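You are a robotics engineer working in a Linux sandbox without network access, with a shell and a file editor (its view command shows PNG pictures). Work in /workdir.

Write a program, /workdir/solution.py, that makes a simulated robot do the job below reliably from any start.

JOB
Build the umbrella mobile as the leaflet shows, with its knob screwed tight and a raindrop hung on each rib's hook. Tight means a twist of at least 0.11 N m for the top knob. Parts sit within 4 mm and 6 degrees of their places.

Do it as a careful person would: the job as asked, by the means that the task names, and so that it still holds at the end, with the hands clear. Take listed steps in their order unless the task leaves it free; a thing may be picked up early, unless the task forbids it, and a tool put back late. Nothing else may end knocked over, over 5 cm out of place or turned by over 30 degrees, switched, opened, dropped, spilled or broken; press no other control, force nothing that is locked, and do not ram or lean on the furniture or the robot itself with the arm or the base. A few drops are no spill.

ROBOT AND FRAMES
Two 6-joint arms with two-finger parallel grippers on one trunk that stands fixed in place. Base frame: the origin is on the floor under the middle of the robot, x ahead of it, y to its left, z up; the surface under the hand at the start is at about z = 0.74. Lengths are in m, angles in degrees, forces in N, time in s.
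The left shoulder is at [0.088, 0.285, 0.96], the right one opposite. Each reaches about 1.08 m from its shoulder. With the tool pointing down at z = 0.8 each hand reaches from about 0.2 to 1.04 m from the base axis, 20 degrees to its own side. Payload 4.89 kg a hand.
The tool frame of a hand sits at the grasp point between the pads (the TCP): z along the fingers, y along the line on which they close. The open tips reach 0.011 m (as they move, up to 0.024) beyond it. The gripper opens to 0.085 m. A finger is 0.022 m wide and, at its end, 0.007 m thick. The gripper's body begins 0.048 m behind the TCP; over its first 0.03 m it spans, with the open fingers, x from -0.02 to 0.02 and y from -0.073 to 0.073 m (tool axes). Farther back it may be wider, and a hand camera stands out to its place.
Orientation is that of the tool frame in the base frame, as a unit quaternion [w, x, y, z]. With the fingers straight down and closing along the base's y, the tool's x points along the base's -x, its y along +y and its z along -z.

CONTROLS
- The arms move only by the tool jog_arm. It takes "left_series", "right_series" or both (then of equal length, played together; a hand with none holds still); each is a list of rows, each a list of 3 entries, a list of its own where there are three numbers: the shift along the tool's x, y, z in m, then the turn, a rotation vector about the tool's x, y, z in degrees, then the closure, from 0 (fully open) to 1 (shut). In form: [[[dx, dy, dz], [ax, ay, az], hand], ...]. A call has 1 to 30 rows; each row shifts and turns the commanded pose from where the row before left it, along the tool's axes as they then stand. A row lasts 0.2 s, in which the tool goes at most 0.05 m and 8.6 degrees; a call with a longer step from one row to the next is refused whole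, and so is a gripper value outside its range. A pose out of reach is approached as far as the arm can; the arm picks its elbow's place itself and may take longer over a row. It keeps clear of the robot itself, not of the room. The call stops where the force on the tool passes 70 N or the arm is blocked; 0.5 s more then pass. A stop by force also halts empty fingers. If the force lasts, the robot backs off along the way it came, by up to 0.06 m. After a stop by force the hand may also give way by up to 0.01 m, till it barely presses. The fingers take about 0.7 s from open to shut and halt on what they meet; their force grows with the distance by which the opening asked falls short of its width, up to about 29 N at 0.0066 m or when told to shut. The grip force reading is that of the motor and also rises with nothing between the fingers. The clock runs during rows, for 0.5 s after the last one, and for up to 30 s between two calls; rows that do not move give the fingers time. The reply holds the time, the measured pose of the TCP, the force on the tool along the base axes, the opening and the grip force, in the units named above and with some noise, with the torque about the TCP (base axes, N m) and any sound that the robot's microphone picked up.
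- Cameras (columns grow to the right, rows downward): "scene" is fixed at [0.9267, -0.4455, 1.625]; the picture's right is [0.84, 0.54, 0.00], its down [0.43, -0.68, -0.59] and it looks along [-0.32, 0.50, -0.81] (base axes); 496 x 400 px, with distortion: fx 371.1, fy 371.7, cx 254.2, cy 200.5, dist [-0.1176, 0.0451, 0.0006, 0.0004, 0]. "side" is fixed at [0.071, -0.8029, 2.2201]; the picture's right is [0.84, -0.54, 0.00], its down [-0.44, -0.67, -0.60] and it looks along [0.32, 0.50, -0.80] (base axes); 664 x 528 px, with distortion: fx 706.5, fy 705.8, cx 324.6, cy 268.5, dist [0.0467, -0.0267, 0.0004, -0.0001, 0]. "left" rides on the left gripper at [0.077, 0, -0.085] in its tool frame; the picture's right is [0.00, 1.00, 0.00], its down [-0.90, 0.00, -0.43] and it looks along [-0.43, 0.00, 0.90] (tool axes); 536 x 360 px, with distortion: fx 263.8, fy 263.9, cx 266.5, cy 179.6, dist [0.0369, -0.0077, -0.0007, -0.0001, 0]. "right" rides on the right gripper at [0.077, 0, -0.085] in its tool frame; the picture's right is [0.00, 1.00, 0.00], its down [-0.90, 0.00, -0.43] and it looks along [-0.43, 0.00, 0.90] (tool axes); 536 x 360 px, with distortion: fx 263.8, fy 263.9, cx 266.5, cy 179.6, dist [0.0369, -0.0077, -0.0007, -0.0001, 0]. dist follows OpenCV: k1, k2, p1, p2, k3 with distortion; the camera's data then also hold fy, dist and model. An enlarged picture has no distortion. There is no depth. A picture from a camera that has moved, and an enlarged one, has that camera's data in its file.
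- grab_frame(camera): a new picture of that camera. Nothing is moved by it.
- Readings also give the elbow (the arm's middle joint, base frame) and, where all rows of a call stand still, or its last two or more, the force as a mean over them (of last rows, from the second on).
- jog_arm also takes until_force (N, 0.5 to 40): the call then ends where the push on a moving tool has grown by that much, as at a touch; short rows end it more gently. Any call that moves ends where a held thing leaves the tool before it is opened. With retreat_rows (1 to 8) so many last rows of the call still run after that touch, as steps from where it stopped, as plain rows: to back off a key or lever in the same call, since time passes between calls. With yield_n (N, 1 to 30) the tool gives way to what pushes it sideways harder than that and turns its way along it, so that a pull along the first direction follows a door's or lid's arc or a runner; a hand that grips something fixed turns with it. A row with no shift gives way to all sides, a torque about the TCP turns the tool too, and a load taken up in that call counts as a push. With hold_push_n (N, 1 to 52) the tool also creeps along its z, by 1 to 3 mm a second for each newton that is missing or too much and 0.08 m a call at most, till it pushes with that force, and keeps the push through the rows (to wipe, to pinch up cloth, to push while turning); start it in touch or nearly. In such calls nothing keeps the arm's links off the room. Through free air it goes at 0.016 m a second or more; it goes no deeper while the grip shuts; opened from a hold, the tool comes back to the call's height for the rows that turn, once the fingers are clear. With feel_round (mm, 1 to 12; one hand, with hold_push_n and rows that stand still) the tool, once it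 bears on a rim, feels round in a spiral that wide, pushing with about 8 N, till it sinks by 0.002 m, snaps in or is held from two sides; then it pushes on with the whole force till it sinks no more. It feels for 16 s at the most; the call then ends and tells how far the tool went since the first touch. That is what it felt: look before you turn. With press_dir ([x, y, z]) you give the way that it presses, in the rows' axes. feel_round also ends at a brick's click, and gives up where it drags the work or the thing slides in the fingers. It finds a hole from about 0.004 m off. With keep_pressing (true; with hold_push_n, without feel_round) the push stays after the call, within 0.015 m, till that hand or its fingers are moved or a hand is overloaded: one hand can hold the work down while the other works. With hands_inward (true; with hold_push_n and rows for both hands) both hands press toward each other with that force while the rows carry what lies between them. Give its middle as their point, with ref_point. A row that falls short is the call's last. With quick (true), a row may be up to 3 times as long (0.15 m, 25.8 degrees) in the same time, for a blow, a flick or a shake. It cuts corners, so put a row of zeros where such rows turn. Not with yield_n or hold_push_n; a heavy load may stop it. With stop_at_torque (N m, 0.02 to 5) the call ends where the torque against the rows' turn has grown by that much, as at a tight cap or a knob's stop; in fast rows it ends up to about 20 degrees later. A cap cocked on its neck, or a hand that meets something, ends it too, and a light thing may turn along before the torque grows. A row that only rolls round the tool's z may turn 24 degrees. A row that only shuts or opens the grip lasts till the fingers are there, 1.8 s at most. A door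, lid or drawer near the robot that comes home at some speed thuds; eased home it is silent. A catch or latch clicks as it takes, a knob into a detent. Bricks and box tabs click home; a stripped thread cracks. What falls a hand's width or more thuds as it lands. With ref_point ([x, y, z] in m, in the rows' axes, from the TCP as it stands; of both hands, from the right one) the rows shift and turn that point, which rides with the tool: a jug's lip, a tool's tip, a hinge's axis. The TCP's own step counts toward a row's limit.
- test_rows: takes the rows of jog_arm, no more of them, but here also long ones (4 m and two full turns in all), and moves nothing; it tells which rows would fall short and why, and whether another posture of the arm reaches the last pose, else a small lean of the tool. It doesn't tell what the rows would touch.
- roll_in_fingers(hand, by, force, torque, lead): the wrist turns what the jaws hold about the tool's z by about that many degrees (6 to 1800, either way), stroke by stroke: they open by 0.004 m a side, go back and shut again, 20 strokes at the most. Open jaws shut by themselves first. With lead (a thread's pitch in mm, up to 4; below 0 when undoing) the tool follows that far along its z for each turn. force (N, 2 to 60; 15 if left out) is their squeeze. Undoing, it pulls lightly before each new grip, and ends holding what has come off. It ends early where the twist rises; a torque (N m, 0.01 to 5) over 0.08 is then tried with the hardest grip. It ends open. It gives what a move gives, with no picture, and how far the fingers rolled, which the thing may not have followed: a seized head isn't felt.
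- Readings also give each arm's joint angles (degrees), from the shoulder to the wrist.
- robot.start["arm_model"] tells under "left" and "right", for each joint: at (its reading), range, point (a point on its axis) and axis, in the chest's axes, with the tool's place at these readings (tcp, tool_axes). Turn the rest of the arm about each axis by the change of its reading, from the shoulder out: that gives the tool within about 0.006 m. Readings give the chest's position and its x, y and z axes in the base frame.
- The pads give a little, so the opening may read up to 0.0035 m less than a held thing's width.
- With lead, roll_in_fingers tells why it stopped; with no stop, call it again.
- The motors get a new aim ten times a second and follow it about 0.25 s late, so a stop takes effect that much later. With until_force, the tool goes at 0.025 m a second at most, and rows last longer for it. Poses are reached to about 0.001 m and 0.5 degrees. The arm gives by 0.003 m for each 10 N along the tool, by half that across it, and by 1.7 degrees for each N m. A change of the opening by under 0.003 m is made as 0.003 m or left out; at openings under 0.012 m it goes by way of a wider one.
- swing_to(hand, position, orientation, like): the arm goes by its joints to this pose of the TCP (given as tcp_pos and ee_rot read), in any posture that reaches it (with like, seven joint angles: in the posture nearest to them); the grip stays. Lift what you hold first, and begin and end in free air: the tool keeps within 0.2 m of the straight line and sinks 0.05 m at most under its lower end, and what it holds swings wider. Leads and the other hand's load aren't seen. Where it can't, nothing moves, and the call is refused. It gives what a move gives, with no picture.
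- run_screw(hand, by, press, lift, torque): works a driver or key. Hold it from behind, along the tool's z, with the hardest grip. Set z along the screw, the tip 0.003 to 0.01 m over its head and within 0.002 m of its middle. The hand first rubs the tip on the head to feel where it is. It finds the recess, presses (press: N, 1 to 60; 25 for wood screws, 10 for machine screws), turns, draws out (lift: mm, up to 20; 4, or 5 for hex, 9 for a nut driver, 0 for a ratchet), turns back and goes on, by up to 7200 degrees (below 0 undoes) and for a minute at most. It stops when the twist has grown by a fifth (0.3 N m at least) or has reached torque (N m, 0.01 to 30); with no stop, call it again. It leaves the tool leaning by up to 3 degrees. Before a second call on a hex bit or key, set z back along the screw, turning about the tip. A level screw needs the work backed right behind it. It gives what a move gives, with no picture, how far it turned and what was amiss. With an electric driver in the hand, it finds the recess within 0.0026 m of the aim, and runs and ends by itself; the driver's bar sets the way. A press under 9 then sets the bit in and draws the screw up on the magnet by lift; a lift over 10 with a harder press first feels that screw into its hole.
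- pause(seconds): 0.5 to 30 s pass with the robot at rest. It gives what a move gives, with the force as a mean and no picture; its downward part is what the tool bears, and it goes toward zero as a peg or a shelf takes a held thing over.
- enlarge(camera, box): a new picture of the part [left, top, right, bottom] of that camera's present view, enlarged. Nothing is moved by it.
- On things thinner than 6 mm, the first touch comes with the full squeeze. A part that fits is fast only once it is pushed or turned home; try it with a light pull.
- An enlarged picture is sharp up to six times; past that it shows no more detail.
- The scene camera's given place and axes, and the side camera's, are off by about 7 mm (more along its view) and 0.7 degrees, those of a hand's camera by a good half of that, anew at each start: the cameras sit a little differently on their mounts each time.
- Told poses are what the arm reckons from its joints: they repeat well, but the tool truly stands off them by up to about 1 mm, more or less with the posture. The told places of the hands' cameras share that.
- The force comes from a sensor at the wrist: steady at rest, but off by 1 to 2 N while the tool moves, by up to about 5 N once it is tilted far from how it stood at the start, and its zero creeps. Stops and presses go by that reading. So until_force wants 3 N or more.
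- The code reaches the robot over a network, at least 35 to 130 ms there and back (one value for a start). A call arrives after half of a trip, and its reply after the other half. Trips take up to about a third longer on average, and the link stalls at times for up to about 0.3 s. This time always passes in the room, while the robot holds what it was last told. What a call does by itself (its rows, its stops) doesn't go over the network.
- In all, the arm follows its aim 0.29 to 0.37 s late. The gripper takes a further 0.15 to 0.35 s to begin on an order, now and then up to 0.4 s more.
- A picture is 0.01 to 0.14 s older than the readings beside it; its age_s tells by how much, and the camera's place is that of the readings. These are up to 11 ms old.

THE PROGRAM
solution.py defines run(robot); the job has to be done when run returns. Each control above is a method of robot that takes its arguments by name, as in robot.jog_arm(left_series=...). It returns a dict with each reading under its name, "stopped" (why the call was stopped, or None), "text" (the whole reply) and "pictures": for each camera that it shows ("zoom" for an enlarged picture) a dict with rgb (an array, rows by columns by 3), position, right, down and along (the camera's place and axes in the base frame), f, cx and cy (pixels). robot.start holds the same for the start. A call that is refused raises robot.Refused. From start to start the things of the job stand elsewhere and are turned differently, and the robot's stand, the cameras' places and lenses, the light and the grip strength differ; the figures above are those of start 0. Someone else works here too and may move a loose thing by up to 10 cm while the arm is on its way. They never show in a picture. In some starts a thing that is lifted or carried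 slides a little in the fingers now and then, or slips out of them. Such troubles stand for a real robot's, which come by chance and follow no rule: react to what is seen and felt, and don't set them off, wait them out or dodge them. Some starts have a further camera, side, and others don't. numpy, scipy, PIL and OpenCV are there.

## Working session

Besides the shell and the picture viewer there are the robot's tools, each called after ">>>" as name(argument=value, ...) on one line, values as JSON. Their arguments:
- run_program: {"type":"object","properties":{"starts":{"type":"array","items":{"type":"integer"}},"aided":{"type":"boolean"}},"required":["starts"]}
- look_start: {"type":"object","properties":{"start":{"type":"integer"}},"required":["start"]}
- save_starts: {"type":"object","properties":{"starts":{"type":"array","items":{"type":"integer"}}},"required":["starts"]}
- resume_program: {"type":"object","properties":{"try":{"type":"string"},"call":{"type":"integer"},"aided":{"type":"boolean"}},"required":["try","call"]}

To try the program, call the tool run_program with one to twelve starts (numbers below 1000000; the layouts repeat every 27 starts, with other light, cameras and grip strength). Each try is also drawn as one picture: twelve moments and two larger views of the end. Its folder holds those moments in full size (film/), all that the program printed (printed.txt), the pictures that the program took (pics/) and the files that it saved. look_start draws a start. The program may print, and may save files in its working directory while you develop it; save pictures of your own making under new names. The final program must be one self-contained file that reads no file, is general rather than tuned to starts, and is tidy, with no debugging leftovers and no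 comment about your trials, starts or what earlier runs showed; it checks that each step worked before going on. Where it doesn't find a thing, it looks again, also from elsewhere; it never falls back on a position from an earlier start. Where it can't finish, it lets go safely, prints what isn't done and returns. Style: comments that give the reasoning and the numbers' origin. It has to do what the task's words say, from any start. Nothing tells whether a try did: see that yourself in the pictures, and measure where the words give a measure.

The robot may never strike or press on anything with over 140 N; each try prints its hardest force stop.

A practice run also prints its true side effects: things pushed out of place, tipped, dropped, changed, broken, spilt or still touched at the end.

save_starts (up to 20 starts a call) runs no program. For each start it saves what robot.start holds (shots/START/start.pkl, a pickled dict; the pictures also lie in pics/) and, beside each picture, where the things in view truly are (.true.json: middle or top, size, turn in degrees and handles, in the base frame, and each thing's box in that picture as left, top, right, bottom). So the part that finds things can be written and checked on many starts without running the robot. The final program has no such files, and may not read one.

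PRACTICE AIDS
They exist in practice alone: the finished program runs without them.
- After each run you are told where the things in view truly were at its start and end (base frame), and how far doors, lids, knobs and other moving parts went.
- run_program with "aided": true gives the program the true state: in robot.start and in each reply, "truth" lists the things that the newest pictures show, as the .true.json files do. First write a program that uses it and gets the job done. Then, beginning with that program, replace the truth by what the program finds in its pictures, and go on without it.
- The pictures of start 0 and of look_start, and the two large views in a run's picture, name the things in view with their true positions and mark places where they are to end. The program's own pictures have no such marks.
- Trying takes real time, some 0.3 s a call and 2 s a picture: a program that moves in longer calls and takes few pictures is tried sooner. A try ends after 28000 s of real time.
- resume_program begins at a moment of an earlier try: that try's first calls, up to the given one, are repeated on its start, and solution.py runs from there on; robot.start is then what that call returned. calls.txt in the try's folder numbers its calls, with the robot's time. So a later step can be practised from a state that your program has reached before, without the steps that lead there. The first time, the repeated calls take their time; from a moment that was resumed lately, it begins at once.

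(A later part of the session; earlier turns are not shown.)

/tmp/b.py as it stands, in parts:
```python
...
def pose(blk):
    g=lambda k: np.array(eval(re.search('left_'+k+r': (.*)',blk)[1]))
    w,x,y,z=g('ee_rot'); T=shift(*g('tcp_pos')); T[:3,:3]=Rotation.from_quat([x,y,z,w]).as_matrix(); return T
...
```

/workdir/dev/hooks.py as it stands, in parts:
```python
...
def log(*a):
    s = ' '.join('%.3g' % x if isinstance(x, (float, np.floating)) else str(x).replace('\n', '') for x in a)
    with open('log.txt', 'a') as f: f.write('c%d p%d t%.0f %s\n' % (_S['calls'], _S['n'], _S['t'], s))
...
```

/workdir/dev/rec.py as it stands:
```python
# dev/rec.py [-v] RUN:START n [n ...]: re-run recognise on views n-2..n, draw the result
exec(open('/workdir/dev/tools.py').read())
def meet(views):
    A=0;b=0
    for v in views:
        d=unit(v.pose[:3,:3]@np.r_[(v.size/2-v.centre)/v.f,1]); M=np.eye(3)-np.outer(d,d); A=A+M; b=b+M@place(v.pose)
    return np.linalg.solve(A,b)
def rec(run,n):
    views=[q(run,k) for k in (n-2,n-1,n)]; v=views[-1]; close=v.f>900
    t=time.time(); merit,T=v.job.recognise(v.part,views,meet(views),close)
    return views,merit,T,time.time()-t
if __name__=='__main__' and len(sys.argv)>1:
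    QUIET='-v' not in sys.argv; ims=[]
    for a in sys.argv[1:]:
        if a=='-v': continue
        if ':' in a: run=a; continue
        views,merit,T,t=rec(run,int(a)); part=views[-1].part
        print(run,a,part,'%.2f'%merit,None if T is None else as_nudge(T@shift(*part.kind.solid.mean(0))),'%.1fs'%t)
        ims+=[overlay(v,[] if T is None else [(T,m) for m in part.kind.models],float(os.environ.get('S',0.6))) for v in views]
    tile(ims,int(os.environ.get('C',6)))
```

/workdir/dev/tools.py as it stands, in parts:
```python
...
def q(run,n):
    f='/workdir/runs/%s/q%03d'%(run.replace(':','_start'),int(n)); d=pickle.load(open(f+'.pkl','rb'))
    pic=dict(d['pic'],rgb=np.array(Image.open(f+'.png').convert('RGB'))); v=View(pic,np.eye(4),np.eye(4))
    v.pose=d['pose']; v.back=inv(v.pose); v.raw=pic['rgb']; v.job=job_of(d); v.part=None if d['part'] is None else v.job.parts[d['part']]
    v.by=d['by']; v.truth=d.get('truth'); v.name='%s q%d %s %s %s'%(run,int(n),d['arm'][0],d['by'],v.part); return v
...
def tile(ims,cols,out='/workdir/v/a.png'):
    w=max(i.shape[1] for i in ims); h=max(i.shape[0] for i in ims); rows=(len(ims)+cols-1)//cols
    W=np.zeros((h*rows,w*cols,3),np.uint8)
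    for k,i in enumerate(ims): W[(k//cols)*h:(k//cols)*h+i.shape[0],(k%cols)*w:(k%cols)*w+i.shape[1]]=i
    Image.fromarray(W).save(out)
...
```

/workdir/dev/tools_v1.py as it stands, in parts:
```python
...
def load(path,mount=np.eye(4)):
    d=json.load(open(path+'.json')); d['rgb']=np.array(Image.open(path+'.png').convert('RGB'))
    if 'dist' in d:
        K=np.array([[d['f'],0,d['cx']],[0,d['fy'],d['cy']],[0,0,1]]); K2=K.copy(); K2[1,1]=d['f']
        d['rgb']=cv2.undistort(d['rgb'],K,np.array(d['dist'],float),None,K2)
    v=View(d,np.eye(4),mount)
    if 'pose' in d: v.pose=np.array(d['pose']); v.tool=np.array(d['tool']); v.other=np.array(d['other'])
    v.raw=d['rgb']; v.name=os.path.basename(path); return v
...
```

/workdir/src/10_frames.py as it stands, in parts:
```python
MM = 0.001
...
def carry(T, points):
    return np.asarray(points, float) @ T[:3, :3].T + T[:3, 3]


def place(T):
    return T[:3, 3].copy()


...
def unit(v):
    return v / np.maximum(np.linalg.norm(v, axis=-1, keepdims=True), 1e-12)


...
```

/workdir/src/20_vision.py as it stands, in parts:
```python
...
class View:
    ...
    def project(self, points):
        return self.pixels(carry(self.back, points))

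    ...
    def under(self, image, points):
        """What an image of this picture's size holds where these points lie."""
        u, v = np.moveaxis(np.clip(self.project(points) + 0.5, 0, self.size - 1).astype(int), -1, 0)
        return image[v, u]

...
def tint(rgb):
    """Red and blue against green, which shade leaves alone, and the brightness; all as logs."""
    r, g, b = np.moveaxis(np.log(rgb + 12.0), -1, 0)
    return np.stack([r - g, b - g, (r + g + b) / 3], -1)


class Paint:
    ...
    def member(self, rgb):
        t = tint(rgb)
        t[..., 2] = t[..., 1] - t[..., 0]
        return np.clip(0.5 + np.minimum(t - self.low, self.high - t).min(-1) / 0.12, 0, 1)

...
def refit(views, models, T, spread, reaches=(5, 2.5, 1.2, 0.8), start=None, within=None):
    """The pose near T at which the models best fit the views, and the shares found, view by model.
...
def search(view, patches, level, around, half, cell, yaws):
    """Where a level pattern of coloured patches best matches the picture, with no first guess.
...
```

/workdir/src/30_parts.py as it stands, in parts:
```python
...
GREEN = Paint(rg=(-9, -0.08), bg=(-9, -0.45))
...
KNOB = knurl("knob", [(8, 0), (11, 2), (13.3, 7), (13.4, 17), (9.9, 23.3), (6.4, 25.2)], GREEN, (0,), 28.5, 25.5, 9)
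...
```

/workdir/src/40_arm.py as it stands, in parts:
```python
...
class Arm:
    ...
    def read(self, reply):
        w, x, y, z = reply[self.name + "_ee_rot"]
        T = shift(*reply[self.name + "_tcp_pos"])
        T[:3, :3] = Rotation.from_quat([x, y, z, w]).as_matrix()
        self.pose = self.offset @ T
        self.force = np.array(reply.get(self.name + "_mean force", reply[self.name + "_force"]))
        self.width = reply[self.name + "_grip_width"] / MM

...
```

```bash
cd /workdir && cat > /tmp/s.py <<'E'
import re,glob
import numpy as np
for d in sorted(glob.glob('/workdir/runs/01[3-9]_start*')+glob.glob('/workdir/runs/02*_start*')):
    try: L=open(d+'/log.txt').read().splitlines()
    except: continue
    calls={int(b.split()[0][1:]):b for b in re.split(r'(?m)^(?=c\d+ )',open(d+'/replies.txt').read()) if b.strip()}
    g=None; n=0; out=[]
    for l in L:
        if ' gripped ' in l: g=l; n+=1
        if 'slipped out' in l and g:
            c=int(l.split()[0][1:]); c0=int(g.split()[0][1:]); b=calls[c]
            side='left' if '(left hand)' in b else 'right' if '(right hand)' in b else None
            if not side: out.append(l.split('the ')[1][:8]+' (width)'); continue
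            p=lambda k: np.array(eval(re.search(side+r'_tcp_pos: (.*)',calls[k])[1]))
            out.append('%s dz%.0f dxy%.0f dt%d'%(l.split('the ')[1][:8].split(' has')[0],(p(c)-p(c0))[2]*1000,np.linalg.norm((p(c)-p(c0))[:2])*1000,int(l.split()[2][1:])-int(g.split()[2][1:])))
    if out: print(d[14:],n,'grips:',out)
E
python3 /tmp/s.py; for r in 018 019; do for d in runs/${r}_*; do echo -n "$(basename $d):$(grep -c ' gripped ' $d/log.txt) "; done; done
```

```text
017_start34 21 grips: ['drop 1 h dz35 dxy0 dt2']
017_start37 23 grips: ['drop 5 h dz255 dxy305 dt7']
018_start34 7 grips: ['splash 1 dz35 dxy1 dt2']
019_start36 18 grips: ['splash 1 dz284 dxy1 dt4', 'splash 1 dz335 dxy378 dt20', 'splash 2 dz35 dxy0 dt2', 'hub dz249 dxy1 dt4', 'cap dz35 dxy1 dt1']
019_start58 15 grips: ['splash 1 dz283 dxy88 dt7', 'hub dz35 dxy1 dt2']
020_start65 21 grips: ['duck 2 h dz309 dxy44 dt13', 'hub dz34 dxy1 dt1']
021_start81 27 grips: ['knob has (width)', 'knob has (width)']
021_start82 28 grips: ['mast dz170 dxy212 dt40']
021_start84 41 grips: ['cap dz291 dxy113 dt11', 'drop 1 h dz334 dxy203 dt19', 'drop 3 h dz72 dxy0 dt3', 'drop 4 h dz54 dxy40 dt2']
021_start88 23 grips: ['rib 3 ha dz136 dxy2 dt3']
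021_start90 33 grips: ['duck 1 h dz35 dxy1 dt1', 'splash 1 dz283 dxy105 dt7', 'knob dz-26 dxy128 dt15', 'knob dz-77 dxy187 dt21']
018_start28:6 018_start29:6 018_start31:6 018_start32:8 018_start33:6 018_start34:7 018_start35:6 018_start37:6 019_start36:18 019_start38:20 019_start39:20 019_start40:20 019_start54:20 019_start55:20 019_start57:20 019_start58:15 
```

```bash
cd /workdir && for s in 82 84 86 88; do echo "=== $s"; grep -v "guess" runs/021_start$s/log.txt | awk '/checkpoint knob/{k=1} /checkpoint drop/{k=0} !k' | grep "CHAOS\|closer\|gather\|reached\|TROUBLE\|drag\|pass \|gripped.* 0 " | grep -v "on purpose\|on its way" | cut -d' ' -f2,4- | cut -c1-110 | sed 's/  */ /g' | awk '/^p[0-9]+ CHAOS/{printf "\n%s %s %s", $1,$3,$4; next} /closer/{printf " | %s m=%s",$1, $(NF-7) ~ /\]/ ? $(NF-6):$(NF-7); next} /gather/{printf " g(%s)",$NF; next} /reached/{printf " r%s%s",substr($3,1,1),$4; next} /TROUBLE/{printf " T:%s %s %s",$4,$5,$6; next} {printf " %s",$2}'; echo; done
```

```text
=== 82
 T:duck 2 did T:mast did not T:mast did not T:mast has slipped | p53 m=0.778 g(False) rF-2.65 pass
p65 rib 1 | p77 m=0.65 g(False) rT-0.129 T:fingers missed the
p78 rib 2 | p87 m=0.832 g(False) rF-2.98 pass
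p93 rib 3 | p102 m=0.912 g(True) rF-0.716
p106 rib 4 | p115 m=0.904 g(True) rF-0.27
p119 rib 5 | p128 m=0.91 g(True) rF0.0529 | p157 m=0.903 g(False) | p166 m=0.884 drag T:was no getting | p175 m=0.904 g(False) rF-3.78 T:fingers missed the | p184 m=0.784 g(False) rF-3.03 pass
p189 cap [ | p198 m=0.498 g(True) rF-2.58
=== 84

p44 rib 1 | p53 m=0.792 g(True) rF-0.742
p57 rib 2 | p66 m=0.791 g(True) rF-0.667
p70 rib 3 | p79 m=0.951 g(False) rF-2.95 pass
p85 rib 4 | p94 m=0.868 g(True) rF-1.14
p98 rib 5 | p107 m=0.828 g(False) rT0.0952 pass
p117 cap [ | p126 m=0.616 g(True) rT-0.735 T:cap has slipped | p168 m=0.579 g(True) rF-3.03
p202 drop 1 | p211 m=0.904 g(False) rT0.0925 pass T:drop 1 has | p222 m=0.696 g(False) rT0.439 pass
p229 drop 2 T:drop 3 has | p251 m=0.925 g(True) rT3.13 T:fingers missed the | p260 m=0.66 g(True) rF0.991 T:fingers missed the
p261 drop 4 | p270 m=0.752 g(False) rT0.0328 T:drop 4 has | p279 m=0.796 g(False) rF-3.98 pass
p285 drop 5 | p294 m=0.657 g(True) rF-0.113 T:fingers missed the | p303 m=0.652 g(True) rF-0.58 T:fingers missed the
p304 drop 6 | p313 m=0.726 g(True) rF-0.254
=== 86

p44 rib 1 | p53 m=0.906 g(True) rF1.26
p57 rib 2 | p66 m=0.886 g(True) rF0.384
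p70 rib 3 | p79 m=[ g(False) | p88 m=0.928 g(False)
p89 rib 4 | p98 m=0.87 g(True) rF-0.843
p102 rib 5 | p111 m=0.894 g(False) rT-0.142 pass T:rib 3 is | p177 m=0.944 drag dragged T:was no getting | p186 m=0.818 g(False) rF-2.95 T:fingers missed the | p195 m=0.919 g(False) rT8.48 T:fingers met something | p204 m=0.921 drag T:was no getting | p213 m=0.894 g(False) rT38.6 T:fingers met something | p222 m=0.892 g(False) rT2.37 pass
p228 cap [ | p237 m=[ g(True) rF-3.31
=== 88

p46 rib 1 | p55 m=0.863 g(True) rF-0.472
p59 rib 2 | p68 m=0.877 g(True) rF0.153
p72 rib 3 | p81 m=0.948 g(False) rT-1.19 T:rib 3 has | p90 m=0.742 g(False) rF-3.18 pass
p96 rib 4 | p105 m=0.893 g(True) rF-0.74
p109 rib 5 | p118 m=0.523 g(False) rT0.184 pass
p128 cap [ T:cap is not | p185 m=0.347 g(True) rT0.145
```

```bash
cd /workdir && S=0.55 C=6 python3 dev/rec.py 021:84 251 260 294 303 021:81 148 159 021:82 218 235; grep -v guess runs/021_start84/log.txt | awk '/checkpoint drop 2/,0' | grep "CHAOS\|closer\|gather\|reached\|gripped\|checkpoint" | cut -c1-150 | head -40
```

```text
021:84 251 drop 3 0.92 [581.96 346.75 783.87 -26.68 -25.86  85.05] 1.1s
021:84 260 drop 3 0.66 [584.85 346.62 787.16  23.53 -24.32 -90.34] 1.0s
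021:84 294 drop 5 0.66 [578.91 346.02 788.02  20.42 -20.7  -90.17] 1.0s
021:84 303 drop 5 0.65 [583.2  345.67 787.98  19.1  -19.53 -90.69] 1.0s
021:81 148 knob 0.55 [773.19 -93.88 752.57 -92.25 -64.72 105.28] 1.2s
021:81 159 knob 0.73 [506.45 -31.71 753.14 -68.82 126.77 -87.31] 1.2s
021:82 218 knob 0.48 [ 903.88 -531.54  755.25   -8.41   24.67 -177.64] 1.2s
021:82 235 knob 0.60 [ 519.97 -221.68  754.24   37.52  -15.54  142.71] 1.2s
c852 p228 t2166 == checkpoint drop 2 stored
c859 p229 t2182 gripped drop 2 4 4 [-0.27  1.05 -0.07]
c864 p229 t2190 CHAOS drop 2 [ 559.8  347.4 1074.7]
c895 p241 t2272 == checkpoint drop 3 stored
c903 p242 t2291 gripped drop 3 4 4 [-0.06  1.16  0.2 ]
c929 p251 t2356 closer drop 3 [0.58 0.35 0.78] 0.925 [596.87 346.23 761.52 -26.68 -25.86  85.05]
c929 p251 t2356 gather drop 3 220 1.15 4 [  0.   0.  71.   0. 180.   0.] True
c932 p251 t2371 reached True 3.13 [-2.9  2.2  0.2]
c934 p251 t2378 gripped drop 3 11.2 4 [-5.23  2.4   5.67]
c958 p260 t2438 closer drop 3 [0.58 0.35 0.79] 0.66 [598.41 346.08 763.97  23.53 -24.32 -90.34]
c958 p260 t2438 gather drop 3 241 1.61 4 [  0.   0.  71. 180.   0.   0.] True
c963 p260 t2456 reached False 0.991 [-1.7  1.8 -0.5]
c964 p260 t2462 gripped drop 3 10.8 4 [-5.11  2.17  3.82]
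c967 p260 t2470 == checkpoint drop 4 stored
c973 p261 t2484 gripped drop 4 4 4 [1.19 0.93 0.54]
c978 p261 t2496 CHAOS drop 4 [ 522.6   -3.5 1074.8]
c998 p270 t2548 closer drop 4 [ 0.52 -0.    0.79] 0.752 [522.27  -2.95 760.87   0.31  -0.13 -22.68]
c998 p270 t2548 gather drop 4 15 3.78 4 [  25.55    0.     39.52   -0.   -134.93   -0.  ] False
c1003 p270 t2568 reached True 0.0328 [ 0.7 -0.1  0.8]
c1005 p270 t2571 gripped drop 4 4 4 [1.2  0.17 0.77]
c1028 p279 t2630 closer drop 4 [ 0.62 -0.05  0.75] 0.796 [595.93 -38.74 760.73 128.29 -35.32  92.77]
c1028 p279 t2630 gather drop 4 108 2.3 4 [  35.5     0.     19.93 -123.58   -0.    130.87] False
c1032 p279 t2647 reached False -3.98 [ 0.8 -0.1  0.2]
c1034 p279 t2650 gripped drop 4 4 4 [ 0.72 -0.15  0.35]
c1047 p280 t2689 gripped drop 4 4 4 [1.37 1.   1.45]
c1066 p284 t2730 == checkpoint drop 5 stored
c1074 p285 t2748 gripped drop 5 4 4 [-0.82  0.85 -0.15]
c1077 p285 t2753 CHAOS drop 5 [672.8 341.8 854.1]
c1101 p294 t2817 closer drop 5 [0.58 0.35 0.79] 0.657 [590.73 345.74 763.89  20.42 -20.7  -90.17]
c1101 p294 t2817 gather drop 5 235 0.785 4 [  0.   0.  71. 180.   0.   0.] True
c1106 p294 t2835 reached False -0.113 [-1.6  1.4 -0.4]
c1107 p294 t2841 gripped drop 5 10.4 4 [-3.62  2.21  1.52]
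c1131 p303 t2901 closer drop 5 [0.58 0.35 0.79] 0.652 [594.34 345.32 763.52  19.1  -19.53 -90.69]
c1131 p303 t2901 gather drop 5 227 1.04 4 [ -3.12   0.    70.67 179.01   0.    18.82] True
c1135 p303 t2918 reached False -0.58 [-0.7  2.1  0.4]
c1136 p303 t2924 gripped drop 5 10 4 [-2.91  1.53  2.15]
c1139 p303 t2932 == checkpoint drop 6 stored
c1147 p304 t2949 gripped drop 6 4 4 [ 1.79  1.31 -0.06]
c1152 p304 t2959 CHAOS drop 6 [ 580.9  101.  1073.5]
c1173 p313 t3013 closer drop 6 [0.58 0.1  0.77] 0.726 [582.38 100.45 741.05   0.08   0.1   11.35]
```

View /workdir/v/a.png

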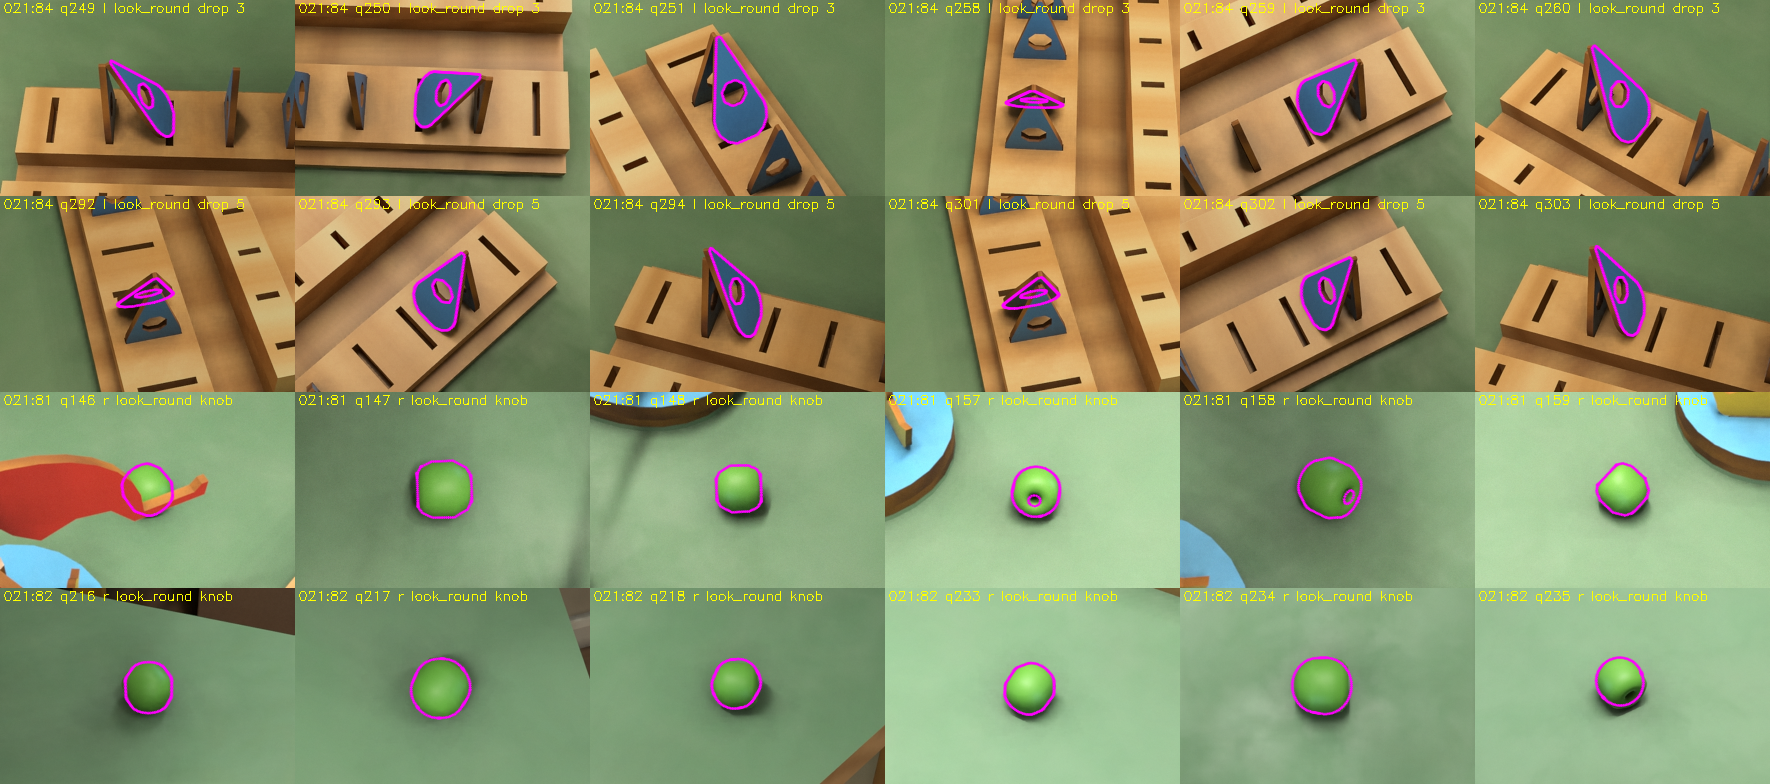

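```bash
cd /workdir && cat > /tmp/t.py <<'E'
exec(open('/workdir/dev/tools.py').read())
ims=[]
for run,ns in (('021:81',(157,158,159,147,149,150,160,161)),('021:82',(235,219,220,236,237)),('021:90',(172,173,174,175,176,185,186,187))):
    for n in ns:
        v=q(run,n); im=v.raw; m=GREEN.member(v.rgb)>0.5
        j=v.job; a=[a for a in j.arms if a.load]
        c=v.project(carry(a[0].pose@a[0].load.pose if a else v.part.pose,(0,0,0.0125)))
        r=int(v.f*0.022/np.linalg.norm(place(v.pose)-carry(a[0].pose@a[0].load.pose if a else v.part.pose,(0,0,0.0125))))
        crop=cv2.getRectSubPix(im,(2*r,2*r),(float(c[0]),float(c[1])))
        crop=cv2.resize(crop,(220,220),interpolation=cv2.INTER_CUBIC)[::-1,::-1].copy(); cv2.putText(crop,'%s %d %s'%(run[-2:],n,v.by[:4]),(2,12),0,0.45,(255,255,0),1); ims.append(crop)
tile(ims,7)
E
python3 /tmp/t.py; grep "p20[0-9] .*closer\|p18[0-9] .*closer\|p19[0-9] .*closer" runs/021_start81/log.txt | head -3
```

```text
c730 p188 t1800 closer knob [ 0.94 -0.35  0.75] 0 None
c772 p206 t1912 closer knob [ 0.94 -0.36  0.75] 0 None
```

View /workdir/v/a.png

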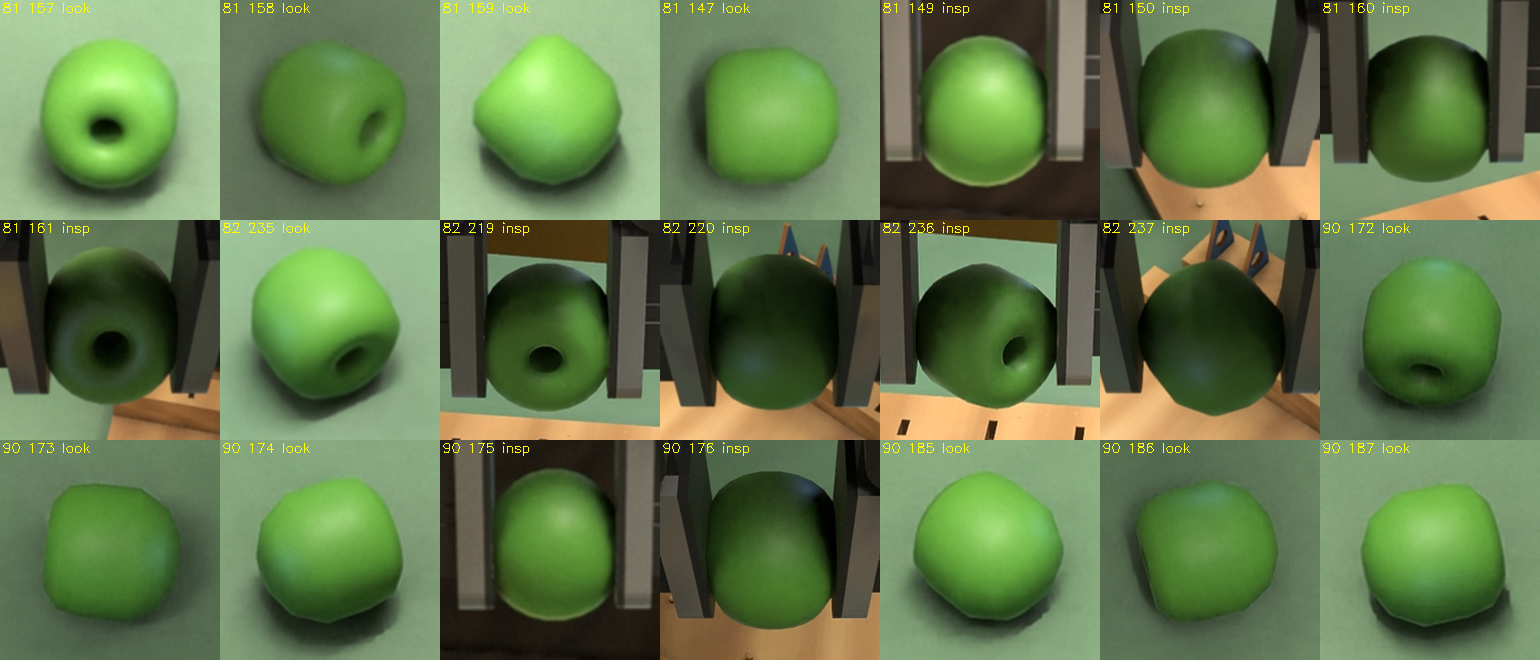

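```bash
cd /workdir && cat > /tmp/t.py <<'E'
exec(open('/workdir/dev/tools.py').read())
QUIET=True
BALL=unit(np.random.default_rng(0).normal(size=(4000,3)))
def spot(view,centre):
    eye=place(view.pose)-centre
    px=MM*view.f/np.linalg.norm(eye)
    size=int(11*px)|1
    dark=cv2.morphologyEx(cv2.GaussianBlur(tint(view.rgb)[...,2],(0,0),0.6*px),cv2.MORPH_BLACKHAT,cv2.getStructuringElement(cv2.MORPH_ELLIPSE,(size,size)))
    ways=BALL[BALL@unit(eye)>0.6]
    d=view.under(dark,centre+12*MM*ways)
    return d.max(),ways[d.argmax()]
ims=[]
for d in sorted(glob.glob('/workdir/runs/021_start*')+glob.glob('/workdir/runs/019_start*')):
    run=d[14:].replace('_start',':')
    for l in open(d+'/log.txt'):
        if ' inspect knob' in l: ns=[int(l.split()[1][1:])-k for k in (1,0)]
        elif ' closer knob' in l and 'None' not in l and float(l.split(']')[1].split()[0])>0.45: ns=[int(l.split()[1][1:])-k for k in (2,1,0)]
        else: continue
        for n in ns:
            v=q(run,n); j=v.job; a=[a for a in j.arms if a.load]
            T=a[0].pose@a[0].load.pose if a else v.part.pose
            T,sh=refit([v],KNOB.models,T,(3,3,3,0,0,0))
            c=carry(T,(0,0,0.0126)); s,w=spot(v,c)
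            im=v.raw.copy(); u=v.project(c+12*MM*w); cv2.circle(im,(int(u[0]),int(u[1])),3,(255,0,255),-1)
            r=int(v.f*0.018/np.linalg.norm(place(v.pose)-c)); cc=v.project(c)
            crop=cv2.resize(cv2.getRectSubPix(im,(2*r,2*r),(float(cc[0]),float(cc[1]))),(110,110),interpolation=cv2.INTER_AREA)[::-1,::-1].copy()
            cv2.putText(crop,'%.2f'%s,(2,14),0,0.5,(255,255,0),1); ims.append((s,crop))
ims.sort(key=lambda x:-x[0]); print(len(ims)); tile([i for _,i in ims],14)
E
python3 /tmp/t.py
```

```text
62
```

View /workdir/v/a.png

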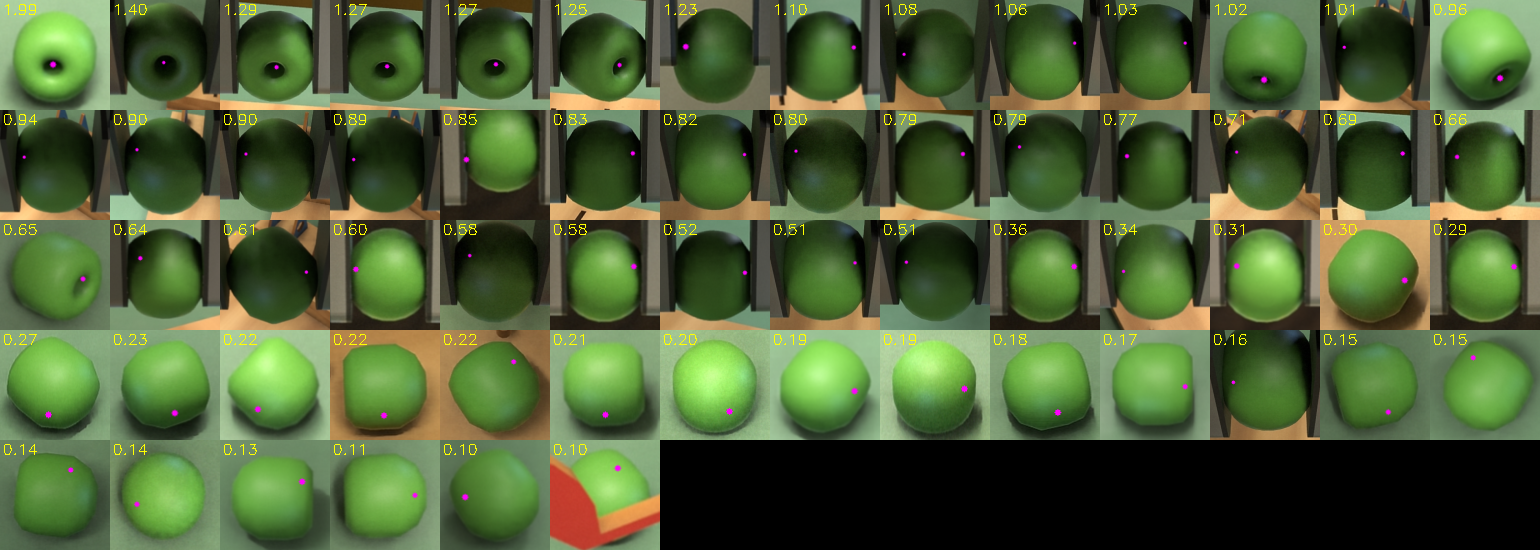

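```bash
cd /workdir && ls && wc -l src/*.py
```

```text
build.py
dev
pics
runs
shots
solution.py
src
start0
v
   17 src/00_head.py
   90 src/10_frames.py
  301 src/20_vision.py
  239 src/30_parts.py
  165 src/35_grips.py
  181 src/40_arm.py
  336 src/50_bench.py
  515 src/60_job.py
 1844 total
```

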